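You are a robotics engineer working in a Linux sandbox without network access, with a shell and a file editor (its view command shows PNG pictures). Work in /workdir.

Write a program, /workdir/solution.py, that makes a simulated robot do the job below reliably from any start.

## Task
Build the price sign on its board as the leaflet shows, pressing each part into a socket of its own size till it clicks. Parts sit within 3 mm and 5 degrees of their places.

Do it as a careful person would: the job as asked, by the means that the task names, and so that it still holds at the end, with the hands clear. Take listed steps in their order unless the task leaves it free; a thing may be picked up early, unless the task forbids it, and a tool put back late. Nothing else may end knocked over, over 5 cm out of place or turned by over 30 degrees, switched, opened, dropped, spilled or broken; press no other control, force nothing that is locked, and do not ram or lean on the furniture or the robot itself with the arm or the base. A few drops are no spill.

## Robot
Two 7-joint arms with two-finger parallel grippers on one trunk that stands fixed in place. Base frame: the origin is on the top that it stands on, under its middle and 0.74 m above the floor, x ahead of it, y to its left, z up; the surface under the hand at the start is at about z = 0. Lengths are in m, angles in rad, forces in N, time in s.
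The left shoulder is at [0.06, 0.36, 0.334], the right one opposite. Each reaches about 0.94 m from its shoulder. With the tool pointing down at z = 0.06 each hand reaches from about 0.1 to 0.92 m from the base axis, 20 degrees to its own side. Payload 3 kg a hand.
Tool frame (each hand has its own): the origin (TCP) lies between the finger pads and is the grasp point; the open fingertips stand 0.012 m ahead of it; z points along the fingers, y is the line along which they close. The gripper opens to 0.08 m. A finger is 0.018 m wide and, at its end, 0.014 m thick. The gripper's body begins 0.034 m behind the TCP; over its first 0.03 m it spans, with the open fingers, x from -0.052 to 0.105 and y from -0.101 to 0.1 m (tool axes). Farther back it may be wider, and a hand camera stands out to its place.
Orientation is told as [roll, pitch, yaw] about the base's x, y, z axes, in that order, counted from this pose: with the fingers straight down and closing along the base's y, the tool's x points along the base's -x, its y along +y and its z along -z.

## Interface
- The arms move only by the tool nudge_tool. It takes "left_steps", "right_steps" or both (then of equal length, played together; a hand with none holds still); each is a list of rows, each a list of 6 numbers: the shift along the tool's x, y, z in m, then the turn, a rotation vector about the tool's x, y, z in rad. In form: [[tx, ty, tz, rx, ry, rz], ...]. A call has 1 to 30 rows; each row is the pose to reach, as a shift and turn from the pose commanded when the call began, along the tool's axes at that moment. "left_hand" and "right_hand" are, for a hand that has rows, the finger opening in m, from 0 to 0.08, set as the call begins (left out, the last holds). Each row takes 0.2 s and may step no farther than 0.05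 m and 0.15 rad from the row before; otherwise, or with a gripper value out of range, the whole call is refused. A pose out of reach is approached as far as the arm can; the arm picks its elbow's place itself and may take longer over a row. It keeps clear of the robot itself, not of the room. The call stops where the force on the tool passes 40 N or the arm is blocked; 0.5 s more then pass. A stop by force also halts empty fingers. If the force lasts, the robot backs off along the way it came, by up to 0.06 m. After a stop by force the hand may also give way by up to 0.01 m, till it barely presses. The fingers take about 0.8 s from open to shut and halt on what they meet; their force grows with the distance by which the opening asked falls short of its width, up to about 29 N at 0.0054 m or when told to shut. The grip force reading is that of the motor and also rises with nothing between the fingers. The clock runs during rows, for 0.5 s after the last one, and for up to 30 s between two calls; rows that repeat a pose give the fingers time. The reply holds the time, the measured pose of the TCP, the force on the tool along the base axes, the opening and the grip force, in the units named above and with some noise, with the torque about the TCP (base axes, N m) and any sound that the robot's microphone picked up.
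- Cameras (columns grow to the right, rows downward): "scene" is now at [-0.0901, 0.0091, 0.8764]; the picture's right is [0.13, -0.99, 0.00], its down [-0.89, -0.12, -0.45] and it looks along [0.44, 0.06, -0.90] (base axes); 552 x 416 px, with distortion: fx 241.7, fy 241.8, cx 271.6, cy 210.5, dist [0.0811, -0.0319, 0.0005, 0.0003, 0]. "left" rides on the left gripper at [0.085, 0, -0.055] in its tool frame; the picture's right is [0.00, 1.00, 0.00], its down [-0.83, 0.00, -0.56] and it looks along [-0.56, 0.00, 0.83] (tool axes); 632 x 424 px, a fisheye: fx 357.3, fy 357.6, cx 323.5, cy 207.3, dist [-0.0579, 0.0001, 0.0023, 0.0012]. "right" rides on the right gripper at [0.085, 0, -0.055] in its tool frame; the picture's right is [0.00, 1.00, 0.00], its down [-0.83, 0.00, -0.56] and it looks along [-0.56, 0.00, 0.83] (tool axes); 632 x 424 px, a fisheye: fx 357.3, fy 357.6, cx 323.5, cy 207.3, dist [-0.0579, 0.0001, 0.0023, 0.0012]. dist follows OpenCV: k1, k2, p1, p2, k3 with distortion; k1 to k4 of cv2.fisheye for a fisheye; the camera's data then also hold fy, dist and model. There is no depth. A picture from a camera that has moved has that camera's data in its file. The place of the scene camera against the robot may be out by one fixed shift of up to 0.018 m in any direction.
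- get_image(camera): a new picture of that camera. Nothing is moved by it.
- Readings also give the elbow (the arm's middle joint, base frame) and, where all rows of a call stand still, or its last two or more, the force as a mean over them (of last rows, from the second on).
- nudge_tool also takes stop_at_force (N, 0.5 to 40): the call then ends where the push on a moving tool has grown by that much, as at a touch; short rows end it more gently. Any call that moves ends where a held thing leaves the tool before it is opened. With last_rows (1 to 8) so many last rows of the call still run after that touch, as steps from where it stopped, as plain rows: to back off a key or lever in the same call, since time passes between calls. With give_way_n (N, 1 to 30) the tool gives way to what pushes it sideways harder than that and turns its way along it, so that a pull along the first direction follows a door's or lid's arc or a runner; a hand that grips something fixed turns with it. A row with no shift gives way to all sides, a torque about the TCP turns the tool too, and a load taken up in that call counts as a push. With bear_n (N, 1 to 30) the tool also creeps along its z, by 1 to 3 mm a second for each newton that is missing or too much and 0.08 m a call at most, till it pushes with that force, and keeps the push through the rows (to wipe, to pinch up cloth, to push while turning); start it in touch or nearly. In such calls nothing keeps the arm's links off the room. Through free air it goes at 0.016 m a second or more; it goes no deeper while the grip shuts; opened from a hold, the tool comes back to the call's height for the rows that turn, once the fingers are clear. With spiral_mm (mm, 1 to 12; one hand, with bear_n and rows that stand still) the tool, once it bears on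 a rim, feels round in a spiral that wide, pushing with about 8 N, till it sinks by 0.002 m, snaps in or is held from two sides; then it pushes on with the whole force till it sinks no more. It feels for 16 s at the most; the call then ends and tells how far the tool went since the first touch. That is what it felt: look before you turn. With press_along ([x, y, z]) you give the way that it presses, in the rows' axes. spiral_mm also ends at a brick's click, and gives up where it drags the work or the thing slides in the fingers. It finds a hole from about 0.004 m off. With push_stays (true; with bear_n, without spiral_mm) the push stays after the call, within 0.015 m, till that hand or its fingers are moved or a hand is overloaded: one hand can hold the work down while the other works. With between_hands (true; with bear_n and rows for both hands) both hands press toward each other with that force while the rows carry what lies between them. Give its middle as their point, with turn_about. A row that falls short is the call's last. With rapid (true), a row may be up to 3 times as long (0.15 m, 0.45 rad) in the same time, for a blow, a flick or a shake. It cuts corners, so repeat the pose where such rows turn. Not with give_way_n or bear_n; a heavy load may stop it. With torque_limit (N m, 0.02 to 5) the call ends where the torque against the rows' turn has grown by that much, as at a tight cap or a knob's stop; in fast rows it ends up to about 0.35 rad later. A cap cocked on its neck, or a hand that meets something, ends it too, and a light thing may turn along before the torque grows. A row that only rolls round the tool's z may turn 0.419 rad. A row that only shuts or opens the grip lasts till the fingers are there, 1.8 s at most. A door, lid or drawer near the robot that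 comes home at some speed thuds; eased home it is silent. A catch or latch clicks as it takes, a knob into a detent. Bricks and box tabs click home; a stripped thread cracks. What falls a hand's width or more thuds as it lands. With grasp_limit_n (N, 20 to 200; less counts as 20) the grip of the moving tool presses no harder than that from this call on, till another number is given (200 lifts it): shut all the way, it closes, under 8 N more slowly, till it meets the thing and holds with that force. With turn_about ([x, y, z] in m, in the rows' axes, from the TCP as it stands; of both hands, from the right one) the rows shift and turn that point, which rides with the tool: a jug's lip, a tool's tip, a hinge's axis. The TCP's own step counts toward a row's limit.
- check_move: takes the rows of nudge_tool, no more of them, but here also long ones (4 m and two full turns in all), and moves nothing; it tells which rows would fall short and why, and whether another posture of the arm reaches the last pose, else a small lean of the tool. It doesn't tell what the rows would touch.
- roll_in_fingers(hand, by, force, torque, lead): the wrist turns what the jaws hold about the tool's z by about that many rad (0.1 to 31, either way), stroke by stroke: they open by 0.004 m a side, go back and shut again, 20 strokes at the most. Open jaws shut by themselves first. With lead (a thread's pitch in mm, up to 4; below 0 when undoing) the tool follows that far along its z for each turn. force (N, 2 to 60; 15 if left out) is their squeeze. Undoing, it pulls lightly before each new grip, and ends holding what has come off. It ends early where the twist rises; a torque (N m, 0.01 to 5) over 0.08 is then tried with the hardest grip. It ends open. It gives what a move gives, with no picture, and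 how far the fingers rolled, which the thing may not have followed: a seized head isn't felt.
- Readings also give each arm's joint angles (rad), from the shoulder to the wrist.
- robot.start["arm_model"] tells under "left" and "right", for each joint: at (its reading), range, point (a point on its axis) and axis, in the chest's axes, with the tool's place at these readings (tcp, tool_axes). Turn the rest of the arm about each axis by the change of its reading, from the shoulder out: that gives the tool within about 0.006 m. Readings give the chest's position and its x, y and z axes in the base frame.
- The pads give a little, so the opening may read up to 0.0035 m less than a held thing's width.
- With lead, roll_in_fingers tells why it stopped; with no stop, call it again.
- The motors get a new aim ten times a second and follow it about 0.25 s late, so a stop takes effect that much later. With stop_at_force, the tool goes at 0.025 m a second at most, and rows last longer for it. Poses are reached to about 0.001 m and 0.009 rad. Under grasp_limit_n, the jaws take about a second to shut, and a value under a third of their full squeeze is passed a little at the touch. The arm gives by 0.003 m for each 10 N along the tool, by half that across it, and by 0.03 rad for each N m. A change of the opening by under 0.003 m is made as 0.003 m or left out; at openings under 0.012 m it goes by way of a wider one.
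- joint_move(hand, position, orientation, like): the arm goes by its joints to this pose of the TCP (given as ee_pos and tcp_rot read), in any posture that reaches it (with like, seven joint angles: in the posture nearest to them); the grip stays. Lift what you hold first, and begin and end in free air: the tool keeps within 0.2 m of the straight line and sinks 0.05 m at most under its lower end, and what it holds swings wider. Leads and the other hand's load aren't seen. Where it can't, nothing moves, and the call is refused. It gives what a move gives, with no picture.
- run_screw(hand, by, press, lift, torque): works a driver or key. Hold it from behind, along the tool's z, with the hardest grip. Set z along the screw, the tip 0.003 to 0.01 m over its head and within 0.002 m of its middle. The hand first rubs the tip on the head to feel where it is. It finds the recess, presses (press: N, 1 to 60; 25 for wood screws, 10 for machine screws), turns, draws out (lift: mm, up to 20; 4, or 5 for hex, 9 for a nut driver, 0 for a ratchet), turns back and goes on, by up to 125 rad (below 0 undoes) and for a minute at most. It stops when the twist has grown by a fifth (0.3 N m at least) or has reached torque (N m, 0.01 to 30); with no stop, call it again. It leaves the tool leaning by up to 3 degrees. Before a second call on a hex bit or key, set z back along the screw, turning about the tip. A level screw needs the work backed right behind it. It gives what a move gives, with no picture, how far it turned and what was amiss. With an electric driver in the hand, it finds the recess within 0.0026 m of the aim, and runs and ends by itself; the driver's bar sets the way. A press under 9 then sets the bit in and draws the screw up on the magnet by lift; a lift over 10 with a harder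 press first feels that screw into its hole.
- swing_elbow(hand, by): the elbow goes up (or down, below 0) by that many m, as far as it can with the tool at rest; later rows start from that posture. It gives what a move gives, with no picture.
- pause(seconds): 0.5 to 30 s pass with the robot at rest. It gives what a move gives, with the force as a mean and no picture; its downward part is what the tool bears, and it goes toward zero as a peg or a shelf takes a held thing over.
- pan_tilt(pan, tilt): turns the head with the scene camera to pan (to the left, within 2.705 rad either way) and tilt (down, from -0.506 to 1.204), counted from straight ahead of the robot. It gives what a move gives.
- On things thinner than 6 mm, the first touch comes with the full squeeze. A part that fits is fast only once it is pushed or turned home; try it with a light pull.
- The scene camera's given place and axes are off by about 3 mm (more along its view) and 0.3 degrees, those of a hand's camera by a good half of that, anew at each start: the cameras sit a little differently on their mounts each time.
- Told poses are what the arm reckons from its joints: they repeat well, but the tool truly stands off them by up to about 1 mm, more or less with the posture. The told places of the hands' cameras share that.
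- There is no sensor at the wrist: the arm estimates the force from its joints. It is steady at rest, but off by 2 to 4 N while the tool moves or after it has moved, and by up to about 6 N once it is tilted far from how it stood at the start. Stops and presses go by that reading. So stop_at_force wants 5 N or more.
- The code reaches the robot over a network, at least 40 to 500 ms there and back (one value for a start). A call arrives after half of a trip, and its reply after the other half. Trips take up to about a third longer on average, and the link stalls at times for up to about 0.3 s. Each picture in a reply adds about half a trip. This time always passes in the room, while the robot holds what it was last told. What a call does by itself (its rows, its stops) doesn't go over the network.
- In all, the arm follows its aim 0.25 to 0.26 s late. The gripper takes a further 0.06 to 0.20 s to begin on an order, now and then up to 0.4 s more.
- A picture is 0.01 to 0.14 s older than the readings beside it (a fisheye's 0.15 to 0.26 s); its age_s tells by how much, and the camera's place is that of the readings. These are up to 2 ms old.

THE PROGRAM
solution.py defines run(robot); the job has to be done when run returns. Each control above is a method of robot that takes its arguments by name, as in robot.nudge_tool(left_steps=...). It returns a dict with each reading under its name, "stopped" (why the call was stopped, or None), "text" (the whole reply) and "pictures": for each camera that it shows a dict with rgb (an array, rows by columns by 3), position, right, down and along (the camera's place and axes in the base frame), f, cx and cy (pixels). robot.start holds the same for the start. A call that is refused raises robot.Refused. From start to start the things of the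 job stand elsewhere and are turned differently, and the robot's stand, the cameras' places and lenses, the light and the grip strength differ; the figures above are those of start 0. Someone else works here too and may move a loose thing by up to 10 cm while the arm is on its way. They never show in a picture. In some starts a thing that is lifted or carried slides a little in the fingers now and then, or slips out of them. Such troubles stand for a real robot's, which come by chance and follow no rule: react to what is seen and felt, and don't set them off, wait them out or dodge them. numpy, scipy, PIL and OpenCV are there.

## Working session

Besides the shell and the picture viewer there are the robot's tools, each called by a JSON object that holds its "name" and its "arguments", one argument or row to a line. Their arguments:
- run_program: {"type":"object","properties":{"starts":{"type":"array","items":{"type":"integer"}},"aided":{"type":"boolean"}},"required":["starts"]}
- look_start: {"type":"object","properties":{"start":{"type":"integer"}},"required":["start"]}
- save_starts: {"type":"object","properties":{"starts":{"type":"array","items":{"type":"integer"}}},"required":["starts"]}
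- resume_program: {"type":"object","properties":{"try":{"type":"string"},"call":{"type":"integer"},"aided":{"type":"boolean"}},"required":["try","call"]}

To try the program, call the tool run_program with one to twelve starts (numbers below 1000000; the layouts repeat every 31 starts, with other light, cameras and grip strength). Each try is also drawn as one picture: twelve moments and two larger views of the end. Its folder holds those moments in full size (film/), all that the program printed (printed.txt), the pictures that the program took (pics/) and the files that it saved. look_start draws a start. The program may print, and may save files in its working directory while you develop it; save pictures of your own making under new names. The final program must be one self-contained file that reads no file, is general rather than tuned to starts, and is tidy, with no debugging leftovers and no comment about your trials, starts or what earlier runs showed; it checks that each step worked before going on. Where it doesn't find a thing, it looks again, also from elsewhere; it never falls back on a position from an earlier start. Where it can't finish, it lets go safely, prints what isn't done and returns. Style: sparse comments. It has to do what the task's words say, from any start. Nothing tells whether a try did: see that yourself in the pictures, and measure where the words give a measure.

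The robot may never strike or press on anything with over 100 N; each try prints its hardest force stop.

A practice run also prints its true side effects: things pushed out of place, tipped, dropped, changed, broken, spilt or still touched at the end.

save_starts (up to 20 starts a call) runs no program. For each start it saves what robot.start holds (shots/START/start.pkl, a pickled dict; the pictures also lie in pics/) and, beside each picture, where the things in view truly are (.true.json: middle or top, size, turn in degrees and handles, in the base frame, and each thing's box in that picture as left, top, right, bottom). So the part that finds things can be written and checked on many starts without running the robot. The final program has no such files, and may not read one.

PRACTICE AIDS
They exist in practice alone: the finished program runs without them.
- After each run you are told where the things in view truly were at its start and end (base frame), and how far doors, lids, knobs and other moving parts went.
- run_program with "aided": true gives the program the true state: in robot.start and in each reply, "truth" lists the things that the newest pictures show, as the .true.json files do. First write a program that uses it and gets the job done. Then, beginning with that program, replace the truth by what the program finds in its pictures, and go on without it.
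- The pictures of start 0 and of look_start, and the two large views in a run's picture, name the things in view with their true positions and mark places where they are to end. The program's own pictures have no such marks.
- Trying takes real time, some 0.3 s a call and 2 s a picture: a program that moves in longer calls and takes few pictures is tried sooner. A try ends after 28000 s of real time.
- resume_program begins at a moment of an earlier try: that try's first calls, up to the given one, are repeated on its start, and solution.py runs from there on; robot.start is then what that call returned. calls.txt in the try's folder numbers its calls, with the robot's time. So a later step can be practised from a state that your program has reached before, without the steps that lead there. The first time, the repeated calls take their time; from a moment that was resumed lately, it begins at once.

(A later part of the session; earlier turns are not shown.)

```bash
cd /workdir && cat src/d_world.py src/e_arm.py src/f_plan.py
```

```text
# ---------------------------------------------------------------- what is known of the table

def middle(part):
    return apply(part.T, part.kind.middle)


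def distance(a, b):
    return np.linalg.norm((a - b)[:2])


class Bench:
    def __init__(self):
        self.board, self.leaflet, self.stands = None, None, []
        self.loose, self.strays, self.seated = [], [], []
        self.rims = Shape(RIMS, 2 * MM, above=-3 * MM)
        self.shape = self.rims

    def seat(self, kind, socket):
        self.seated.append((kind, socket))
        self.shape = self.rims.joined([(k.shape, S) for k, S in self.seated])

    def free_sockets(self, kind):
        return [S for S in kind.sockets if not any(S is other for _, other in self.seated)]

    def on_board(self, p, margin=0.0):
        return beyond(apply(inv(self.board), p), BOARD) < margin

    def furniture(self):
        if self.leaflet is None:
            return MAST + UNSEEN
        return MAST + self.stands + [s.moved(pose(self.leaflet[:3, 3])) for s in SURROUNDS]

    def things(self, without=None):
        out = self.furniture() + self.strays + [s for p in self.loose if p is not without for s in p.kind.shape.at(p.T)]
        if self.leaflet is not None:
            out += [PLATE.moved(self.board)] + [s for k, S in self.seated for s in k.shape.at(self.board @ S)[1:]]
            out += [box(*k.foot / MM + 5, (0, 6), 'white').moved(self.board @ S) for k in KINDS for S in k.sockets]
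        return out

    def clutter(self, without=None):
        return Clutter(self.things(without))

    def airspace(self):
        """The clutter for long moves, which pass over all low things, known or not."""
        out = [s for s in self.things() if s.V[:, 2].max() > 0.04] + [box(4000, 4000, (0, 28), 'white')]
        return Clutter(out + ([] if self.leaflet is None else [box(*BOARD / MM, (-24, 14), 'white').moved(self.board)]))

    def fit_board(self, view, T, others=(), slack=4 * MM, reaches=(10, 6, 4, 2, 2)):
        return fit(view, self.shape, T, [slack, slack, slack / 2, slack * 2, slack * 2, slack * 8], view.solids + list(others), reaches)

    def find_board(self, views, P):
        """Search these views for the board; tells whether it was found."""
        best = Fit(None, 0.6, 0, None)
        for guess in board_guesses(views, P)[:3]:
            for view in sorted(views, key=lambda v: distance(v.eye, guess[:3, 3]))[:3]:
                for T in (guess, guess @ spin('z', np.pi)):
                    f = self.fit_board(view, T, reaches=(6, 4, 3, 2, 2))
                    best = f if f.score > best.score and f.count > 250 else best
        if best.T is not None:
            self.board = aimed([*best.T[:2, 3], RIM], UP, best.T[:3, 0])
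        return best.T is not None

    def note(self, view, centre, radius):
        """Bring the list of loose parts up to date about this point. Returns those seen."""
        hidden = MAST + self.stands + [box(*BOARD / MM + 2, (-24, 0), 'white').moved(self.board)]
        blobs = Blobs(view, centre, radius, hidden)
        close = np.linalg.norm(view.eye - centre) < 0.33
        found = [(colour, points, blobs.identify(colour, points)) for colour, points, _ in blobs]
        seen = [p for _, _, p in found if p is not None and p.score > 0.35 and self.is_ours(middle(p))]

        def in_sight(P):
            return distance(P.mean(0), centre) < radius - 0.01 and view.shows(P, hidden).all()

        def gone(old):
            there = any(c == old.kind.colour and distance(P.mean(0), middle(old)) < 0.02 for c, P, _ in found)
            return not there and in_sight(apply(old.T, old.kind.shape.V))

        self.loose = [old for old in self.loose if not gone(old)]
        for new in seen:
            self.add(new, 0.25 * close)
        if view.eye[2] > 0.2:
            odd = [P for colour, P, p in found if len(P) > (400 if colour == 'black' else 100)]
            self.strays = [s for s in self.strays if not in_sight(s.V * [1, 1, 0])] + [heap(P) for P in odd]
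        self.strays = [s for s in self.strays if all(distance(s.V.mean(0), middle(p)) > p.kind.length / 2 + 0.015 for p in self.loose)]
        return seen

    def is_ours(self, p):
        return abs(p[1] - self.leaflet[1, 3]) < 0.62 and p[0] < self.leaflet[0, 3] + 0.25

    def add(self, new, bonus=1.0):
        same = [old for old in self.loose if distance(middle(old), middle(new)) < (0.02 if old.kind.colour == new.kind.colour else 0.01)]
        if all(new.score + bonus >= old.score for old in same):
            self.forget(*same)
            self.loose.append(new)

    def forget(self, *parts):
        self.loose = [old for old in self.loose if not any(old is p for p in parts)]

    def stock(self, kind):
        """The likeliest loose parts of a kind, as many as are still wanted."""
        return sorted((p for p in self.loose if p.kind is kind), key=lambda p: -p.score)[:len(self.free_sockets(kind))]


def heap(points):
    """A low box about points that show something unknown."""
    corners = cv2.boxPoints(cv2.minAreaRect(np.float32(points[:, :2] / MM)))
    return prism(corners.round(1).astype(float), 'z', (0, 30), 'white')


# ---------------------------------------------------------------- kinematics

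DH = ((0, 0.333, 0), (0, 0, -1), (0, 0.316, 1), (0.0825, 0, 1), (-0.0825, 0.384, -1), (0, 0, 1), (0.088, 0, 1))
TOOL = 0.207
# Balls that cover the right arm (the left is its mirror image), as (frame, x, y, z, radius); frame 0 is the base, 8 the tool.
BALLS = np.array([
    (0, 0, 0, 0.03, 0.08), (0, 0, 0, 0.1, 0.072), (0, -0.08, 0, 0.03, 0.1),
    (1, 0, 0, -0.17, 0.064), (1, 0, -0.015, -0.11, 0.064), (1, 0, -0.05, -0.05, 0.06), (1, 0, -0.075, 0, 0.062),
    (2, 0, 0, 0, 0.064), (2, 0, 0, 0.075, 0.062), (2, 0, -0.06, 0.045, 0.06), (2, 0, -0.12, 0.01, 0.063),
    (2, 0, -0.18, 0, 0.062), (3, 0, 0, -0.08, 0.06), (3, 0.04, 0.03, -0.04, 0.056), (3, 0.0825, 0.06, 0, 0.058),
    (4, 0, 0, 0, 0.058), (4, 0, 0, 0.06, 0.058), (4, -0.04, 0.04, 0.03, 0.056), (4, -0.0825, 0.09, 0, 0.062),
    (5, 0, 0, -0.23, 0.062), (5, 0, 0.04, -0.18, 0.054), (5, 0, 0.075, -0.125, 0.04), (5, 0, 0.085, -0.07, 0.04),
    (5, 0, 0.075, 0, 0.06), (6, 0, 0, 0, 0.056), (6, 0.088, 0.035, 0, 0.054), (6, 0.088, -0.015, 0, 0.054),
    (7, 0, 0, 0.075, 0.052), (7, 0, 0.055, 0.082, 0.04),
    *[(8, 0, y, -0.066, 0.042) for y in (-0.072, -0.036, 0, 0.036, 0.072)],
    (8, -0.036, 0, -0.05, 0.026), (8, 0.055, 0, -0.075, 0.02), (8, 0.087, 0, -0.056, 0.027),
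    (8, 0, -0.045, -0.02, 0.026), (8, 0, 0.045, -0.02, 0.026), (8, 0, -0.04, 0, 0.02), (8, 0, 0.04, 0, 0.02),
    (8, 0, 0, 0, 0.022)])
FRAME, RADIUS = BALLS[:, 0].astype(int), BALLS[:, 4]
IN_HAND = FRAME == 8
OWN_PAIRS = np.array([(i, j) for i, j in itertools.combinations(range(len(BALLS)), 2)
                      if FRAME[i] <= 2 and FRAME[j] >= 5 and BALLS[j, 3] > -0.15 and BALLS[i, 2] > -0.15
                      or FRAME[i] in (3, 4, 5) and FRAME[j] == 8 and BALLS[i, 2:4].tolist() != [0.075, 0]]).T


def joint_turn(i, q):
    c, s, k = np.cos(q), np.sin(q), DH[i][2]
    R = np.zeros(np.shape(q) + (3, 3))
    R[..., 0, 0], R[..., 0, 1] = c, -s
    if k == 0:
        R[..., 1, 0], R[..., 1, 1], R[..., 2, 2] = s, c, 1
    else:
        R[..., 2, 0], R[..., 2, 1], R[..., 1, 2] = k * s, k * c, -k
    return R


class Chain:
    """One arm's geometry."""

    def __init__(self, side):
        self.side, self.sign = side, 1 if side == 'left' else -1
        self.base = np.array([0.06, 0.36 * self.sign, 0.001])
        self.low = np.array([-2.862, -1.727, -2.862, -3.036, -2.862, 0.018, -2.862 + self.sign * np.pi / 4])
        self.high = np.array([2.862, 1.727, 2.862, -0.105, 2.862, 3.717, 2.862 + self.sign * np.pi / 4])
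        mirror = np.where(np.isin(FRAME, (2, 4, 6))[:, None], [1, 1, -self.sign], [1, -self.sign, 1])
        self.centres = BALLS[:, 1:4] * mirror

    def convert(self, q):
        """From told joint angles to the model's, and back."""
        s = -self.sign
        return np.asarray(q) * [s, 1, s, -1, s, -1, s] + [0, 0, 0, 0, 0, np.pi, 0]

    def frames(self, Q):
        Q = np.atleast_2d(Q)
        P, R = [np.tile(self.base, (len(Q), 1))], [np.tile(np.eye(3), (len(Q), 1, 1))]
        for i, (a, d, _) in enumerate(DH):
            R.append(R[-1] @ joint_turn(i, Q[:, i]))
            P.append(P[-1] + a * R[-2][:, :, 0] + d * R[-1][:, :, 2])
        return np.stack(P + [P[-1] + TOOL * R[-1][:, :, 2]], 1), np.stack(R + [R[-1] * [-1, -1, 1]], 1)

    def tool(self, q):
        P, R = self.frames(q)
        return pose(P[0, 8], R[0, 8])

    def balls(self, Q):
        P, R = self.frames(Q)
        return P[:, FRAME] + np.einsum('nbij,bj->nbi', R[:, FRAME], self.centres)

    def margin(self, Q):
        return np.minimum(Q - self.low, self.high - Q).min(-1)

    def solve(self, T, count=90):
        """The postures that reach a tool pose, sampled along the last joint."""
        q7 = np.linspace(self.low[6], self.high[6], count)
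        R6 = (T[:3, :3] * [-1, -1, 1]) @ joint_turn(6, q7).transpose(0, 2, 1)
        v = self.base + [0, 0, 0.333] - (T[:3, 3] - TOOL * T[:3, 2] - 0.088 * R6[:, :, 0])
        a, b, bend = np.hypot(0.316, 0.0825), np.hypot(0.384, 0.0825), np.arctan2(0.0825, [0.316, 0.384]).sum()
        v6, out = np.einsum('nji,nj->ni', R6, v), []
        with np.errstate(invalid='ignore', divide='ignore'):
            q4 = np.arccos((a * a + b * b - (v * v).sum(1)) / (2 * a * b)) - np.pi - bend
            wx = 0.0825 - 0.0825 * np.cos(q4) - 0.316 * np.sin(q4)
            wz = -0.384 + 0.0825 * np.sin(q4) - 0.316 * np.cos(q4)
            s5 = np.arcsin(v6[:, 2] / wx)
            for q5 in (s5, np.where(s5 > 0, np.pi, -np.pi) - s5):
                q6 = (np.arctan2(wz, wx * np.cos(q5)) - np.arctan2(v6[:, 1], v6[:, 0]) + 1) % (2 * np.pi) - 1
                R = R6 @ (joint_turn(3, q4) @ joint_turn(4, q5) @ joint_turn(5, q6)).transpose(0, 2, 1)
                out += [np.c_[np.arctan2(s * R[:, 1, 2], s * R[:, 0, 2]), s * np.arccos(np.clip(R[:, 2, 2], -1, 1)),
                              np.arctan2(s * R[:, 2, 1], -s * R[:, 2, 0]), q4, q5, q6, q7] for s in (1, -1)]
        Q = np.vstack(out)
        return Q[self.margin(Q) > 0]

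    def follow(self, Q, T):
        """The postures near these that reach a pose close by; not a number where there is none."""
        for _ in range(5):
            P, R = self.frames(Q)
            axes = R[:, 1:8, :, 2]
            J = np.concatenate([np.cross(axes, P[:, 8:] - P[:, 1:8]), axes], 2)
            miss = np.c_[T[:3, 3] - P[:, 8], np.cross(R[:, 8], T[:3, :3], axis=-2).sum(2) / 2]
            Q = Q + (J @ np.linalg.solve(J.transpose(0, 2, 1) @ J + 1e-4 * np.eye(6), miss[..., None]))[..., 0]
        return np.where(abs(miss).max(1, keepdims=True) < MM, Q, np.nan)


def own_gap(B):
    i, j = OWN_PAIRS
    return (np.linalg.norm(B[:, i] - B[:, j], axis=2) - RADIUS[i] - RADIUS[j]).min(1)


def gaps_between(P, radius, balls):
    """For each set of balls in P, the least gap to these others, given as rows of x, y, z, radius."""
    d = (cdist(P.reshape(-1, 3), balls[:, :3]) - balls[:, 3]).min(1)
    return (d.reshape(P.shape[:2]) - radius).min(1)


# ---------------------------------------------------------------- keeping clear

def skin(opening, load=None):
    """Small balls on the hand's surface, as rows of x, y, z, radius in the tool frame. Each radius holds a margin."""
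    rows = [(s * x, y, z, 16) for x, z in ((13, -46), (20, -62), (20, -88)) for s in (-1, 1) for y in np.linspace(-90, 90, 8)]
    rows += [(-45, y, z, 11) for y in (-7, 7) for z in (-41, -59)] + [(50, 0, -76, 14)]
    rows += [(x, y, z, 11) for y in (-9, 9) for x, z in ((90, -47), (97, -60), (82, -65), (79, -55))]
    tip = [(x, y, 10.5, 3) for x in (-7.5, 0, 7.5) for y in (1.5, 7, 12.5)] + [(x, y, z, 3.5) for x in (-7.5, 7.5) for y, z in (
        (1.5, 3), (13, 3), (14, -5), (19, -13), (24.5, -22))]
    rows += [(x, s * (opening / MM / 2 + y), z, r) for s in (-1, 1) for x, y, z, r in tip]
    rows = np.array(rows) * MM
    return rows if load is None else np.vstack([rows, np.c_[load, np.full(len(load), 2 * MM)]])


class Clutter:
    """The table and the convex things on it."""

    def __init__(self, solids, floor=0.0):
        self.groups, self.floor = [], floor
        for group in ([s for s in solids if s.V[:, 2].max() < 0.07], [s for s in solids if s.V[:, 2].max() >= 0.07]):
            if group:
                n = max(len(s.d) for s in group)
                planes = np.float32([np.resize(np.c_[s.N, s.d], (n, 4)) for s in group]).transpose(2, 1, 0)
                self.groups.append((planes.reshape(4, -1), n, max(s.V[:, 2].max() for s in group)))

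    def gap(self, P, radius):
        """The least gap for each set of balls."""
        gap = P[..., 2] - radius - self.floor
        for planes, n, top in self.groups:
            near = P[..., 2] - radius < top + 0.03
            d = (np.float32(P[near]) @ planes[:3] + planes[3]).reshape(-1, n, planes.shape[1] // n).max(1).min(1)
            gap[near] = np.minimum(gap[near], d - np.broadcast_to(radius, near.shape)[near])
        return gap.min(-1)

    def hand_gap(self, poses, balls):
        poses = np.asarray(poses)
        return self.gap(balls[:, :3] @ poses[:, :3, :3].transpose(0, 2, 1) + poses[:, None, :3, 3], balls[:, 3])


def line(A, B, step=6 * MM):
    move = untwist(inv(A) @ B)
    n = int(max(np.linalg.norm(move[:3]) / step, np.linalg.norm(move[3:]) / 0.1)) + 1
    return [A @ twist(move * i / n) for i in range(n + 1)]


Body = namedtuple('Body', 'links hand')


def body(chain, q, hand):
    return Body(np.c_[chain.balls(q)[0], RADIUS][~IN_HAND], np.c_[apply(chain.tool(q), hand[:, :3]), hand[:, 3]])


def link_slack(chain, Q, clutter, other):
    """Clearance beyond the wanted margins: of the links from things, and of the arm from itself and the other."""
    B, links = chain.balls(Q), (FRAME > 1) & ~IN_HAND
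    slack = np.minimum(own_gap(B) - 0.018, clutter.gap(B[:, links], RADIUS[links]) - 0.02)
    if other is not None:
        slack = np.minimum(slack, gaps_between(B[:, FRAME > 1], RADIUS[FRAME > 1], other.links) - 0.02)
        slack = np.minimum(slack, gaps_between(B[:, links], RADIUS[links], other.hand) - 0.02)
    return slack


def slack(chain, Q, clutter, hand, other):
    P, R = chain.frames(Q)
    H = hand[:, :3] @ R[:, 8].transpose(0, 2, 1) + P[:, 8:]
    gap = clutter.gap(H, hand[:, 3])
    near = np.linalg.norm(P[:, 8] - other.hand[:, :3].mean(0), axis=1) < 0.3
    if near.any():
        gap[near] = np.minimum(gap[near], gaps_between(H[near], hand[:, 3], other.hand))
    return np.minimum(link_slack(chain, Q, clutter, other), gap - 0.015)


def effort(A, B):
    d = abs(np.asarray(A) - B)
    return d.max(-1) + 0.25 * np.linalg.norm(d, axis=-1)


def route(chain, a, b, room, tries):
    """Postures leading from a to b on straight lines in joint space, or None. room(Q) is the slack."""
    ends = np.array([a, b])
    at_ends = np.minimum(room(ends), 0.005) - 0.002

    def free(Q):
        need = (at_ends + 0.025 * np.linalg.norm(Q[:, None] - ends, axis=2)).min(1)
        return room(Q) > np.minimum(need, 0)

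    def clear(p, q):
        Q = np.linspace(p, q, int(abs(q - p).max() / 0.025) + 3)
        return free(Q[::6]).all() and free(Q).all()

    if clear(a, b):
        return [b]
    rng = np.random.default_rng(tries)
    V = a + rng.uniform(0, 1, (tries, 1)) * (b - a) + rng.normal(0, 1, (tries, 7)) * rng.uniform(0.1, 0.9, (tries, 1))
    V = V[chain.margin(V) > 0.06]
    V = V[room(V) > 0.005] if len(V) else V
    after_a, before_b = [], []
    for v in V[np.argsort(effort(V, a) + effort(V, b))]:
        first, second = clear(a, v), clear(v, b)
        if first and second:
            return [v, b]
        after_a += [v] * int(first)
        before_b += [v] * int(second)
    pairs = sorted(itertools.product(after_a, before_b), key=lambda p: effort(a, p[0]) + effort(*p) + effort(p[1], b))
    return next(([u, v, b] for u, v in pairs[:tries // 3] if clear(u, v)), None)


def legs(chain, a, b):
    """Split a move so that the tool neither strays nor sinks more than the robot allows."""
    P = chain.frames(np.linspace(a, b, 21))[0][:, 8]
    strays = np.linalg.norm(P - np.linspace(P[0], P[-1], 21), axis=1).max()
    if strays < 0.16 and min(P[0, 2], P[-1, 2]) - P[:, 2].min() < 0.035:
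        return [b]
    return legs(chain, a, (a + b) / 2) + legs(chain, (a + b) / 2, b)


def strain(chain, Q):
    """How awkward these postures are."""
    return 0.1 / np.maximum(chain.margin(Q), 0.01) + 0.12 * (Q[:, 2] ** 2 + Q[:, 4] ** 2) + 3 * np.maximum(Q[:, 3] + 1, 0)


def postures(chain, poses, clutter, other):
    """Postures at the first pose from which the arm can slide through the others, with their costs."""
    Q = chain.solve(poses[0])
    cost, now = np.zeros(len(Q)), Q
    for i, T in enumerate(poses):
        now = chain.follow(now, T) if i else now
        keep = (chain.margin(now) > 0.06) & (now[:, 3] < -0.55) & (abs(now - Q).max(1) < 0.7)
        Q, now, cost = Q[keep], now[keep], cost[keep]
        if not len(Q):
            break
        room = link_slack(chain, now, clutter, other)
        cost = np.maximum(cost, strain(chain, now) + 25 * np.maximum(0.02 - room, 0))
        Q, now, cost = (x[room > -0.008] for x in (Q, now, cost))
    return Q, cost
```

```bash
cd /workdir && cat src/f_plan2.py src/g_hand.py
```

```text
# ---------------------------------------------------------------- grips
# G is the tool's pose in the part's frame.

Grip = namedtuple('Grip', 'G width gape cost')
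Ways = namedtuple('Ways', 'Q cost tags')
HOVER = 0.055


def dip(tilt):
    """How far the lowest corner of a tilted fingertip lies below the grasp point."""
    return 0.012 * np.cos(tilt) + 0.009 * abs(np.sin(tilt))


def head_grips(kind):
    """Grips from above that leave the foot free for its socket."""
    lowest = 0.009 if kind.waist == kind.width else 0.0105
    sides = [(0, kind.waist, 0.0)] + [(np.pi / 2, kind.length, 0.3)] * int(kind.blunt and kind.length > kind.width)
    return [Grip(aimed([0, 0, lowest + dip(tilt)], -UP, [1, 0, 0]) @ spin('z', yaw + half) @ spin('y', tilt),
                 width, max(width + 0.01, 0.016), cost + 4 * abs(tilt))
            for tilt in (0, 0.35, -0.35) for yaw, width, cost in sides for half in (0, np.pi)]


def foot_grips(kind, attitude):
    """Grips on the ends of the foot that leave the head free for the other hand."""
    if attitude == UPTURNED:
        poses = [(aimed([0, 0, -0.0075], UP, [0, 1, 0]) @ spin('z', half), 0) for half in (0, np.pi)]
    else:
        poses = [(aimed([0, dip(t) + 2 * MM - kind.width / 2, 0.0045 - dip(np.pi / 2 - t)],
                        [0, -np.cos(t), np.sin(t)], [0, 0, -1]), 5 * t) for t in (0, 0.3)]
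    return [Grip(G, kind.foot[0], min(kind.length + 0.008, 0.08), cost) for G, cost in poses]


def pinches(kind, attitude):
    """Grips that do to shift a part as it lies."""
    rest, out = kind.rests[attitude], []
    V = apply(rest, kind.shape.V)
    centre, size = (V.min(0) + V.max(0)) / 2, np.ptp(V, axis=0)
    for axis, tilt, half, off in itertools.product((0, 1), (0, 0.4, -0.4, 0.8, -0.8), (0, np.pi), (0, 0.25, -0.25)):
        if size[axis] < 0.07 and (off == 0 or axis == 1 and kind.length > 0.03):
            T = aimed([0, 0, 0], -UP, np.eye(3)[1 - axis]) @ spin('z', half) @ spin('y', tilt)
            T[:3, 3] = [*(centre[:2] - 0.006 * T[:2, 2] + [off * kind.length, 0]), dip(tilt) + 1.2 * MM]
            out.append(Grip(inv(rest) @ T, size[axis], size[axis] + 0.014, abs(tilt) + 3 * abs(off) + 0.6 * (axis == 0)))
    return sorted(out, key=lambda g: g.cost)


def above(T):
    """The pose back along the tool from which it comes in."""
    return T @ pose([0, 0, -HOVER / max(-T[2, 2], 0.6)])


def gather(options):
    """Join (postures, costs, tag) triples."""
    options = [o for o in options if len(o[0])]
    if not options:
        return None
    return Ways(np.vstack([o[0] for o in options]), np.concatenate([o[1] for o in options]), [o[2] for o in options for _ in o[0]])


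def approach(arm, start, end, opening, clutter):
    """Postures at the start from which the hand slides clear of all things to the end, with their costs."""
    gap = clutter.hand_gap([shifted(T, UP * 1.5 * MM) for T in line(start, end, 0.012)], skin(opening)).min()
    if gap < 0 or np.linalg.norm(end[:3, 3] - arm.chain.base) > 0.95:
        return np.zeros((0, 7)), np.zeros(0)
    Q, cost = postures(arm.chain, line(start, end, 0.03), clutter, arm.other.stump())
    return Q, cost + 2.5 * max(-arm.chain.sign * end[1, 3], 0)


# ---------------------------------------------------------------- moving an arm

class Trouble(Exception):
    """A step didn't work. The second argument, if any, is the place to look at next."""


class Dropped(Trouble):
    pass


Held = namedtuple('Held', 'kind T grip')


class Arm:
    def __init__(self, robot, side):
        self.robot, self.side, self.chain = robot, side, Chain(side)
        self.load, self.other, self.mount, self.calibrated = None, None, LENS, False
        self.read(robot.start)

    def read(self, reply):
        s = self.side
        self.T = pose(reply[s + '_ee_pos'], Rotation.from_euler('xyz', reply[s + '_tcp_rot']).as_matrix() @ DOWN)
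        self.q = self.chain.convert(reply[s + '_joint angles'])
        self.opening = reply[s + '_gripper_width']

    def call(self, name, **arguments):
        reply = getattr(self.robot, name)(**arguments)
        for arm in (self, self.other):
            arm.read(reply)
        for arm in (self, self.other):
            if arm.load is not None and arm.opening < min(arm.load.grip.width / 2, arm.load.grip.width - 1.5 * MM):
                kind, arm.load = arm.load.kind, None
                raise Dropped(f'the {kind.name} slipped out', arm.T[:3, 3])
        return reply

    @property
    def held_at(self):
        return self.T @ self.load.T

    def body(self):
        return body(self.chain, self.q, self.skin())

    def stump(self):
        """The pieces of this arm that cannot get out of the way."""
        column = [(0, 0, z, radius) for z, radius in ((0.165, 0.064), (0.225, 0.07), (0.29, 0.085), (0.333, 0.09))]
        return Body(np.vstack([BALLS[FRAME == 0, 1:], column]) + [*self.chain.base, 0], np.array([[0, 0, 9.0, 0]]))

    def skin(self):
        return skin(self.opening, None if self.load is None else apply(self.load.T, self.load.kind.shape.V))

    def slide(self, *poses, speed=0.12, **how):
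        """Move the tool on straight lines through these poses; tells whether it got there."""
        path = [self.T]
        for T in poses:
            path += line(path[-1], T, 0.2 * speed)[1:]
        for i in range(1, len(path), 30):
            if self.rows([untwist(inv(self.T) @ T).tolist() for T in path[i:i + 30]], **how)['stopped']:
                return False
        return apart(self.T, path[-1]) < 2.5 * MM and turned(self.T, path[-1]) < 0.04

    def rows(self, rows, **how):
        return self.call('nudge_tool', **{self.side + '_steps': rows}, **how)

    def still(self, count, **how):
        return self.rows([[0.0] * 6] * count, **how)

    def jaws(self, opening):
        if abs(opening - self.opening) > 1.5 * MM:
            self.still(3, **{self.side + '_hand': float(min(opening, 0.08))})

    def grasp(self, width):
        """Shut the fingers; tells whether they met a thing of this width."""
        self.still(5, **{self.side + '_hand': 0.0})
        for _ in range(2):
            if self.opening > width + 2 * MM:
                self.still(3)
        return max(width - 4 * MM, width / 2) < self.opening < width + 2 * MM

    def release(self, opening):
        self.load = None
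        self.jaws(opening)

    def rise(self, by):
        return self.slide(shifted(self.T, UP * by))

    def swing(self, q):
        T = self.chain.tool(q)
        try:
            reply = self.call('joint_move', hand=self.side, position=T[:3, 3].tolist(), like=self.chain.convert(q).tolist(),
                              orientation=Rotation.from_matrix(T[:3, :3] @ DOWN).as_euler('xyz').tolist())
        except self.robot.Refused:
            return False
        return not reply['stopped']

    def travel(self, Q, cost, clutter):
        """Go to the cheapest of these postures to which there is a way; returns its index, or None."""
        other, hand = self.other.body(), self.skin()
        cost = cost + effort(Q, self.q) + 99 * (link_slack(self.chain, Q, clutter, other) < -0.012)
        for attempt in range(5):
            if cost.min() > 90:
                break
            best = cost.argmin()
            path = route(self.chain, self.q, Q[best], lambda V: slack(self.chain, V, clutter, hand, other), 200 + 100 * attempt)
            if path and all(self.swing(q) for via in path for q in legs(self.chain, self.q, via)):
                return best
            cost = cost + 1.5 * (effort(Q, Q[best]) < 0.6)
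        return None

    def view(self):
        other = self.other
        solids = [s.moved(self.T) for s in fingers(self.opening) + PALM]
        solids += [s.moved(other.T) for s in fingers(other.opening) + PALM + STALK]
        balls = np.vstack([self.body().links[FRAME[~IN_HAND] < 6], other.body().links])
        view = View(self.robot.get_image(camera=self.side)['pictures'][self.side], self.T @ self.mount, solids, balls)
        if not self.calibrated and self.opening > 0.079:
            self.calibrate(view)
        return view

    def calibrate(self, view):
        """Find where the camera sits from the open finger pads in its picture."""
        guesses = [self.T @ pose(np.array([0.83, 0, 0.56]) * k * MM) for k in (-2, 0, 2)]
        best = max((fit(view, OPEN_PADS, T, [2 * MM] * 3 + [1e-3] * 3, reaches=(12, 8, 5, 3, 2, 2)) for T in guesses),
                   key=lambda f: f.score)
        if best.score > 0.75:
            self.mount, self.calibrated = inv(best.T) @ view.T, True
            view.T = self.T @ self.mount
```

```bash
cd /workdir && cat src/h_job.py
```

```text
# ---------------------------------------------------------------- the job

Plan = namedtuple('Plan', 'cost arm part ways spot')


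class Job:
    def __init__(self, robot):
        self.robot, self.bench = robot, Bench()
        self.arms = left, right = Arm(robot, 'left'), Arm(robot, 'right')
        left.other, right.other = right, left
        self.rng, self.whim = np.random.default_rng(0), 0.0

    def noise(self, size=None):
        """Grows with each failure, so that another way is tried."""
        return self.whim * self.rng.random(size)

    # ---- getting about

    def go(self, arm, ways):
        """Bring the arm into one of these postures; returns its tag."""
        air = self.bench.airspace()
        self.withdraw(arm, air)
        cost = ways.cost + self.noise(len(ways.Q))
        goal = body(arm.chain, ways.Q[(cost + effort(ways.Q, arm.q)).argmin()], arm.skin())
        for margin in (0.07, 9):
            if arm.other.load is None and self.room(arm.other, arm.other.q, goal)[0] < margin:
                self.park(arm.other, goal)
            index = arm.travel(ways.Q, cost, air)
            if index is not None:
                return ways.tags[index]
        raise Trouble(f'the {arm.side} arm found no way')

    @staticmethod
    def room(arm, Q, goal):
        return gaps_between(arm.chain.balls(Q)[:, FRAME > 1], RADIUS[FRAME > 1], np.vstack(goal))

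    def withdraw(self, arm, air):
        hand, other = arm.skin(), arm.other.body()
        here = np.c_[apply(arm.T, hand[:, :3]), hand[:, 3]]
        if gaps_between(here[None, :, :3], hand[:, 3], other.hand)[0] < 0.005:
            arm.slide(arm.T @ pose([0, 0, -0.04]))
        elif air.hand_gap([arm.T], hand)[0] < 0 and arm.T[2, 3] < 0.09:
            arm.slide(above(arm.T))

    def park(self, arm, goal):
        air = self.bench.airspace()
        self.withdraw(arm, air)
        Q = np.array([[arm.chain.sign * a, lean, 0, lean - 1.9, 0, 1.9, np.clip(arm.q[6], -1.5, 1.5)]
                      for a in np.arange(-0.2, 2.7, 0.4) for lean in (-0.6, -0.2)])
        room = self.room(arm, Q, goal)
        cost = 15 * np.maximum(0.18 - room, 0) + 100 * np.maximum(0.05 - room, 0) + 0.3 * abs(abs(Q[:, 0]) - 0.9)
        return arm.travel(Q, cost - cost.min() + self.noise(len(Q)), air) is not None

    def look(self, at, height=0.42, arms=None):
        """A view of this point from a free hand, or None."""
        air = self.bench.airspace()
        for arm in arms or sorted((a for a in self.arms if a.load is None), key=lambda a: abs(a.chain.base[1] - at[1])):
            options = []
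            for lean, side in [(0, 0)] + list(itertools.product((0.25, 0.5), np.arange(6) * np.pi / 3)):
                eye = at + height * np.array([np.tan(lean) * np.cos(side), np.tan(lean) * np.sin(side), 1])
                extra = 3 * lean + 3 * self.noise()
                for roll in np.arange(8) * np.pi / 4:
                    T = aimed(eye, at - eye, [np.sin(roll), np.cos(roll), 0]) @ inv(LENS)
                    if air.hand_gap([T], skin(0.08))[0] > 0.02:
                        Q, cost = postures(arm.chain, [T], air, arm.other.stump())
                        options.append((Q, cost + extra + 0.7 * abs(np.sin(roll)), None))
            ways = gather(options)
            if ways is not None:
                try:
                    self.go(arm, ways)
                except Dropped:
                    raise
                except Trouble:
                    continue
                arm.jaws(0.08)
                return arm.view()
        return None

    # ---- finding things

    def survey(self):
        bench, head = self.bench, View(self.robot.start['pictures']['scene'])
        gaze = head.ground([head.size / 2])[0, 1]
        for arm in self.arms:
            arm.rise(max(0.38 - arm.T[2, 3], 0))
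        views = []
        for lines in ((0.42, 0.14, -0.14, -0.42), (-0.7, -0.28, 0, 0.28, 0.7)):
            for i, y in enumerate(lines):
                views += [self.look(np.array([x, gaze + y, 0])) for x in (0.15, 0.45)[::(-1) ** i]]
            views = [v for v in views if v is not None]
            area = [-0.06, gaze - max(lines) - 0.2], [0.76, gaze + max(lines) + 0.2]
            if bench.find_board(views, chart(*area, 3 * MM, RIM)):
                score, leaflet = find_leaflet(views, chart(*area, 2 * MM, 0.0), bench.board)
                if score > 0.45:
                    break
        else:
            raise Trouble('the board and its leaflet were not found')
        bench.leaflet, bench.stands = leaflet, find_stands(views, leaflet)
        for view in views:
            bench.note(view, view.ground([view.size / 2])[0], 0.27)
        for arm, x, y in itertools.product(self.arms, (0.3, 0.4, 0.2), (0.2, 0.35)):
            if not arm.calibrated:
                self.look(np.array([x, arm.chain.sign * y, 0]), arms=[arm])

    def examine(self, at, height=0.28):
        at = np.array([at[0], at[1], 0])
        view = self.look(at, height)
        if view is None:
            return
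        if self.bench.on_board(at, 0.12):
            self.check_board(view)
        self.bench.note(view, at, 0.7 * height)

    def check_board(self, view, others=()):
        """The board's pose as this view has it, or None. If it has been moved, the bench learns of it."""
        bench = self.bench
        f = bench.fit_board(view, bench.board, others)
        if f.score > 0.6 and f.count > 100:
            bench.board = aimed([*f.T[:2, 3], RIM], UP, f.T[:3, 0])
            return f.T
        if f.count > 250:
            bench.find_board([view], chart(bench.board[:2, 3] - 0.3, bench.board[:2, 3] + 0.3, 3 * MM, RIM))
        return None

    def search(self, kind, near):
        """Look over the table till a part of this kind is known."""
        bench = self.bench
        places = [np.array([x, bench.leaflet[1, 3] + y, 0]) for x in (0.1, 0.3, 0.5) for y in (-0.48, -0.24, 0, 0.24, 0.48)]
        for at in sorted(places, key=lambda p: distance(p, near)):
            if bench.stock(kind):
                break
            self.examine(at + [*self.noise(2) * 0.05, 0], 0.34)

    # ---- choosing a way

    def ways_to_take(self, arm, part, grips, clutter):
        options = []
        for grip in sorted(grips, key=lambda g: g.cost):
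            if any(len(cost) and cost.min() < grip.cost + 0.2 for _, cost, _ in options):
                break
            T = part.T @ grip.G
            Q, cost = approach(arm, above(T), T, grip.gape, clutter)
            options.append((Q, cost + grip.cost, grip))
        return gather(options)

    def ways_to_seat(self, arm, kind, G, width, clutter):
        options = []
        for socket, turn in itertools.product(self.bench.free_sockets(kind), kind.turns):
            T = self.bench.board @ socket @ turn @ G
            options.append((*approach(arm, shifted(T, UP * 0.045), T, max(width + 0.006, 0.013), clutter), (socket, turn)))
        return gather(options)

    def seating_grips(self, arm, kind):
        """The grips with which this arm reaches a free socket, each with that cost added."""
        grips, out, clutter = head_grips(kind), [], self.bench.clutter()
        for pair in zip(grips[::2], grips[1::2]):
            if any(g.cost < pair[0].cost for g in out):
                break
            ways = self.ways_to_seat(arm, kind, pair[0].G, pair[0].width, clutter)
            if ways is not None:
                out += [g._replace(cost=g.cost + ways.cost.min()) for g in pair]
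        return out

    def direct(self, part, seating, clutter):
        """Plans that bring a part into a socket without putting it down."""
        attitude, plans = part.kind.attitude(part.T), []
        for arm in self.arms:
            grips = seating[arm]
            if attitude != UPRIGHT:
                then = [g.cost for g in seating[arm.other] if g.width == part.kind.waist]
                grips = [g._replace(cost=g.cost + min(then)) for g in foot_grips(part.kind, attitude) if then]
            ways = self.ways_to_take(arm, part, grips, clutter)
            if ways is not None:
                plans.append(Plan(ways.cost.min() + self.noise(), arm, part, ways, None))
        return plans

    def spots(self, arm, kind, rest, near, clutter):
        """Poses on free table, the nearest first."""
        bench = self.bench
        grid = chart([0.18, bench.leaflet[1, 3] - 0.5], [bench.leaflet[0, 3] - 0.06, bench.leaflet[1, 3] + 0.5], 0.03, 0.0).reshape(-1, 3)
        low = Clutter([s for s in bench.things() if s.V[:, 2].min() < 0.02 and distance(s.V.mean(0), near) > 0.02], floor=-1.0)
        room = low.gap(grid[:, None] + [0, 0, 0.012], np.zeros(1))
        cost = np.linalg.norm(grid - near * [1, 1, 0], axis=1) + 8 * np.maximum(kind.length / 2 + 0.035 - room, 0) + 0.1 * self.noise(len(grid))
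        cost += 3 * sum(np.maximum(abs(np.linalg.norm(grid - a.chain.base, axis=1) - 0.5) - 0.18, 0) for a in self.arms)
        chosen = []
        for i in np.argsort(cost):
            if room[i] > kind.length / 2 + 0.008 and len(chosen) < 8 and all(distance(grid[i], p) > 0.05 for p in chosen):
                chosen.append(grid[i])
        return [pose(p) @ spin('z', yaw) @ rest for p in chosen for yaw in np.arange(8) * np.pi / 4]

    def ways_to_set_down(self, arm, T, grip, clutter):
        return gather([(*approach(arm, above(T @ grip.G), T @ grip.G, grip.gape, clutter), T)])

    def detour(self, part, seating):
        """A plan that shifts a part to where a direct plan exists."""
        kind, clutter = part.kind, self.bench.clutter(part)
        attitude = kind.attitude(part.T)
        grips = head_grips(kind) if attitude == UPRIGHT else [g._replace(cost=g.cost + 0.5) for g in pinches(kind, attitude)]
        grips += foot_grips(kind, attitude) if attitude != UPRIGHT else []
        takes = [(arm, self.ways_to_take(arm, part, grips, clutter)) for arm in self.arms]
        for arm, ways in sorted(((a, w) for a, w in takes if w is not None), key=lambda t: t[1].cost.min() + self.noise()):
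            grip = ways.tags[(ways.cost + self.noise(len(ways.cost))).argmin()]
            own = np.array([tag is grip for tag in ways.tags])
            plans = []
            for spot in self.spots(arm, kind, kind.rests[attitude], middle(part), clutter):
                down = self.ways_to_set_down(arm, spot, grip, clutter)
                then = [] if down is None else self.direct(Part(kind, spot, 1), seating, clutter)
                if then:
                    cost = ways.cost.min() + down.cost.min() + min(p.cost for p in then)
                    plans.append(Plan(cost, arm, part, gather([(ways.Q[own], ways.cost[own], grip)]), spot))
                if len(plans) == 4:
                    break
            if plans:
                return [min(plans, key=lambda p: p.cost)]
        return []

    def choose(self, kind, seating):
        parts = self.bench.stock(kind)
        plans = [p for part in parts for p in self.direct(part, seating, self.bench.clutter(part))]
        if not plans or min(p.cost for p in plans) > 4.5:
            plans += [p._replace(cost=p.cost + 1) for part in parts for p in self.detour(part, seating)]
        if not plans:
            raise Trouble(f'no hand gets at the {kind.name}', middle(parts[self.rng.integers(len(parts))]))
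        return min(plans, key=lambda p: p.cost)

    # ---- handling a part

    def pick(self, arm, part, ways):
        bench, kind, place = self.bench, part.kind, middle(part)
        grip = self.go(arm, ways)
        arm.jaws(grip.gape)
        view = arm.view()
        if bench.on_board(place, 0.08):
            self.check_board(view)
        bench.forget(part)
        seen = [p for p in bench.note(view, place, 0.11) if p.kind is kind and distance(middle(p), place) < 0.015]
        if not seen:
            raise Trouble(f'the {kind.name} is not where it was', place)
        now = seen[0]
        T = kind.like(now.T, part.T)
        goal = T @ grip.G
        if turned(T, part.T) > 0.25 or bench.clutter(now).hand_gap([shifted(goal, UP * 1.5 * MM)], skin(grip.gape))[0] < -1.5 * MM:
            raise Trouble(f'the {kind.name} lies otherwise than it seemed')
        arrived = arm.slide(goal @ pose([0, 0, -0.03])) and arm.slide(goal, stop_at_force=12)
        if arrived and np.linalg.norm(arm.T[:3, 3] - goal[:3, 3]) > 0.8 * MM:
            arm.slide(goal)
        if not (arrived and arm.grasp(grip.width)):
            arm.jaws(grip.gape)
            arm.slide(above(arm.T))
            raise Trouble(f'the fingers missed the {kind.name}', place)
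        bench.forget(now)
        arm.load = Held(kind, inv(grip.G), grip)
        arm.slide(above(goal))

    def set_down(self, arm, spots):
        """Lay the load at the first of these poses that can be reached."""
        kind, T, grip = arm.load
        clutter, held = self.bench.clutter(), grip._replace(G=inv(T))
        for spot in spots:
            sunk = Clutter([]).hand_gap([spot @ held.G], skin(grip.gape))[0]
            spot = shifted(spot, UP * max(-sunk, 0.5 * MM))
            ways = self.ways_to_set_down(arm, spot, held, clutter)
            if ways is not None:
                self.go(arm, ways)
                goal = spot @ held.G
                if arm.slide(goal @ pose([0, 0, -0.025])):
                    arm.slide(goal, stop_at_force=8)
                part = Part(kind, arm.held_at, 0.4)
                arm.release(grip.gape)
                arm.slide(above(arm.T))
                self.bench.add(part)
                self.bench.note(arm.view(), middle(part), 0.11)
                return
        raise Trouble(f'there is no place for the {kind.name}')

    def meetings(self, giver, grips):
        """Ways for the giver to hold out its load; each tag holds the ways for the other hand to come for it."""
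        bench, taker, air = self.bench, giver.other, self.bench.airspace()
        kind, G = giver.load.kind, inv(giver.load.T)
        turn = max(kind.turns[::len(kind.turns) // 2], key=lambda t: apply(t @ G, [0.085, 0, -0.1])[1])
        between = (giver.T[:3, 3] + bench.board[:3, 3]) / 2
        places = list(itertools.product((0.28, 0.36, 0.44), np.arange(-0.3, 0.31, 0.1), (0.125, 0.2), (-0.7, 0, 0.7), (0.55, 0.9, 1.57)))
        prior = np.array([2 * distance(np.array([x, y, 0]), between) + 8 * z + 0.7 * bench.on_board(np.array([x, y, 0]), 0.05)
                          + 0.5 * (roll > 1) + 0.5 * self.rng.random() for x, y, z, _, roll in places])
        options = []
        for i in np.argsort(prior):
            x, y, z, yaw, roll = places[i]
            W = pose([x, y, z]) @ spin('z', yaw + np.pi * (giver.side == 'right')) @ spin('x', roll) @ turn
            if air.hand_gap([W @ G], giver.skin())[0] < 0.018:
                continue
            Q, cost = postures(giver.chain, [W @ G], air, taker.stump())
            if len(Q):
                best = (cost + effort(Q, giver.q)).argmin()
                takes = self.ways_to_receive(taker, kind, W, grips, air, body(giver.chain, Q[best], giver.skin()))
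                if takes is not None:
                    near = effort(Q, Q[best]) < 0.3
                    options.append((Q[near], cost[near] + prior[i] + (takes.cost + 0.5 * effort(takes.Q, taker.q)).min(), None))
            if len(options) == 10:
                break
        return gather(options)

    def ways_to_receive(self, taker, kind, T, grips, air, giver):
        options = []
        for grip in grips:
            end = T @ grip.G
            poses = [end @ pose([0, 0, -kind.height - 0.02]), end @ pose([0, 0, 0.004])]
            if air.hand_gap(poses, skin(grip.gape)).min() > 0.015:
                Q, cost = postures(taker.chain, poses, air, giver)
                options.append((Q, cost + grip.cost, grip))
        return gather(options)

    def hand_over(self, giver, grips):
        taker, kind = giver.other, giver.load.kind
        grips = [g for g in grips if g.width == kind.waist]
        ways = self.meetings(giver, grips)
        if ways is not None:
            self.go(giver, ways)
            ways = self.ways_to_receive(taker, kind, giver.held_at, grips, self.bench.airspace(), giver.body())
        if ways is None:
            raise Trouble('the hands cannot meet')
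        taker.jaws(grips[0].gape)
        grip = self.go(taker, ways)
        start = taker.T
        for _ in range(3):
            offer = locate(taker.view(), kind, giver.held_at, giver.T, [2 * MM, 2 * MM, 2 * MM, 0.03, 0.04, 0.03])
            if turned(offer.T, giver.held_at) > 0.4 or offer.score < 0.4:
                break
            goal = offer.T @ grip.G
            if taker.slide(goal @ pose([0, 0, -kind.height])) and taker.slide(goal, stop_at_force=12) and taker.grasp(grip.width):
                taker.load = Held(kind, inv(grip.G), grip)
                giver.release(min(kind.foot[0] + 0.012, 0.08))
                taker.slide(taker.T @ pose([0, 0, -0.04]))
                self.check_load(taker, taker.view())
                return
            taker.jaws(grip.gape)
            taker.slide(start)
        raise Trouble(f'the {kind.name} could not be handed over')

    def check_load(self, arm, view, backdrop=()):
        kind = arm.load.kind
        f = locate(view, kind, arm.held_at, arm.T, [1.5 * MM, 0.3 * MM, 1.5 * MM, 0.01, 0.04, 0.01], backdrop)
        if f.score > 0.5 and f.count > 30:
            arm.load = arm.load._replace(T=inv(arm.T) @ f.T)

    def sight(self, arm, socket):
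        """The socket's pose and the load's, both from one picture."""
        view = arm.view()
        board = self.check_board(view, arm.load.kind.shape.at(arm.held_at))
        if board is None:
            return None
        self.check_load(arm, view, [PLATE.moved(board)])
        return aimed(apply(board, socket[:3, 3]), UP, (board @ socket)[:3, 0])

    def push(self, arm, force, **how):
        """Bear down; tells whether a click was heard."""
        reply = arm.still(3 if how else 10, bear_n=force, press_along=(-arm.T[2, :3]).tolist(), **how)
        return any(word in str(reply.get('heard')) for word in ('snap', 'click'))

    def insert(self, arm):
        bench, kind = self.bench, arm.load.kind
        for attempt in range(4):
            ways = self.ways_to_seat(arm, kind, inv(arm.load.T), arm.load.grip.width, bench.clutter())
            if ways is None:
                break
            socket, turn = self.go(arm, ways)
            seat = self.sight(arm, socket @ turn)
            if seat is None:
                self.find_board_again(arm)
                continue
            if apart(shifted(seat, UP * 0.045), arm.held_at) > 0.02 or turned(seat, arm.held_at) > 0.3:
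                continue
            arm.slide(shifted(seat, UP * 0.025) @ inv(arm.load.T))
            arm.slide(shifted(seat, UP * 0.01) @ inv(arm.load.T), stop_at_force=12)
            seat = self.sight(arm, socket @ turn)
            if seat is not None and apart(seat, arm.held_at) < 0.016 and arm.slide(shifted(seat, UP * 0.0075) @ inv(arm.load.T)):
                clicked = self.push(arm, 25, spiral_mm=3 + attempt)
                if clicked or (inv(seat) @ arm.held_at)[2, 3] < 2.5 * MM:
                    arm.release(max(arm.load.grip.width + 0.006, 0.013))
                    arm.rise(0.045)
                    return self.confirm(arm, kind, socket, turn, clicked)
            arm.rise(0.04)
        raise Trouble(f'the {kind.name} did not go into its socket')

    def find_board_again(self, arm):
        self.park(arm, arm.other.body())
        view = self.look(self.bench.board[:3, 3] * [1, 1, 0], arms=[arm.other])
        if view is None:
            arm.rise(0.02)
            view = arm.view()
        self.check_board(view)

    def proud(self, view, kind, socket):
        """How far a part stands above its seat: infinite if it isn't there, None if the view doesn't tell."""
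        board = self.bench.fit_board(view, self.bench.board, kind.shape.at(self.bench.board @ socket))
        if kind.colour == 'black' or board.score < 0.6:
            return None
        seat = board.T @ socket
        f = fit(view, kind.shape, seat, [0.3 * MM, 0.3 * MM, 3 * MM, 0.03, 0.03, 0.02], view.solids + [PLATE.moved(board.T)])
        off = untwist(inv(seat) @ f.T)
        return None if f.count < 25 else off[2] if f.score > 0.45 and np.hypot(*off[:2]) < 2 * MM else np.inf

    def confirm(self, arm, kind, socket, turn, clicked):
        """See that the part is home; if it isn't, press on its top."""
        for attempt in range(3):
            proud = self.proud(arm.view(), kind, socket)
            if proud is not None and proud > 3.5 * MM and not clicked:
                raise Trouble(f'the {kind.name} is not in its socket', apply(self.bench.board, socket[:3, 3]))
            if attempt == 2 or clicked and (proud is None or proud < 1.5 * MM or attempt):
                break
            seat, start = self.bench.board @ socket, arm.T
            tool = min((seat @ t @ pose(R=DOWN) for t in (spin('z', k * np.pi / 2) for k in range(4))), key=lambda T: turned(T, start))
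            arm.jaws(0.004)
            arm.slide(shifted(tool, UP * (kind.height + 0.016)) @ pose([0, 0.0065, 0]), stop_at_force=12)
            clicked |= self.push(arm, 30)
            arm.slide(start)
        self.bench.seat(kind, socket)

    # ---- the whole

    def mount(self, kind, near):
        """Bring one part of this kind nearer to its socket, or into it."""
        self.search(kind, near)
        if not self.bench.stock(kind):
            raise Trouble(f'no {kind.name} was found')
        seating = {arm: self.seating_grips(arm, kind) for arm in self.arms}
        _, arm, part, ways, spot = self.choose(kind, seating)
        self.pick(arm, part, ways)
        if spot is not None:
            return self.set_down(arm, [spot])
        if kind.attitude(part.T) != UPRIGHT:
            self.hand_over(arm, seating[arm.other])
            arm = arm.other
        self.insert(arm)

    def free_hands(self):
        for arm in self.arms:
            if arm.load is not None:
                kind, clutter = arm.load.kind, self.bench.clutter()
                rest = max(kind.rests, key=lambda r: -(r @ inv(arm.load.T))[2, 2])
                self.set_down(arm, self.spots(arm, kind, rest, arm.T[:3, 3], clutter))

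    def build(self, kind):
        failures, near = 0, None
        while self.bench.free_sockets(kind) and failures < 8:
            left, self.whim = len(self.bench.free_sockets(kind)), min(0.4 * max(failures - 1, 0), 2.0)
            try:
                self.free_hands()
                if near is not None:
                    self.examine(near)
                where, near = self.bench.board[:3, 3] if near is None else near, None
                self.mount(kind, where)
            except Trouble as trouble:
                print('Trying again:', trouble.args[0])
                near = trouble.args[1] if len(trouble.args) > 1 else None
            failures = 0 if len(self.bench.free_sockets(kind)) < left else failures + 1

    def finish(self):
        try:
            self.free_hands()
        except Trouble as trouble:
            print(trouble.args[0])
        for arm in self.arms:
            self.park(arm, arm.other.body())


def run(robot):
    job = Job(robot)
    try:
        job.survey()
        for kind in KINDS:
            job.build(kind)
    except Trouble as trouble:
        print(trouble.args[0])
    job.finish()
    missing = [f'{len(job.bench.free_sockets(k))} x {k.name}' for k in KINDS if job.bench.free_sockets(k)]
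    print('Not done: ' + ', '.join(missing) if missing else 'The sign is built.')
```

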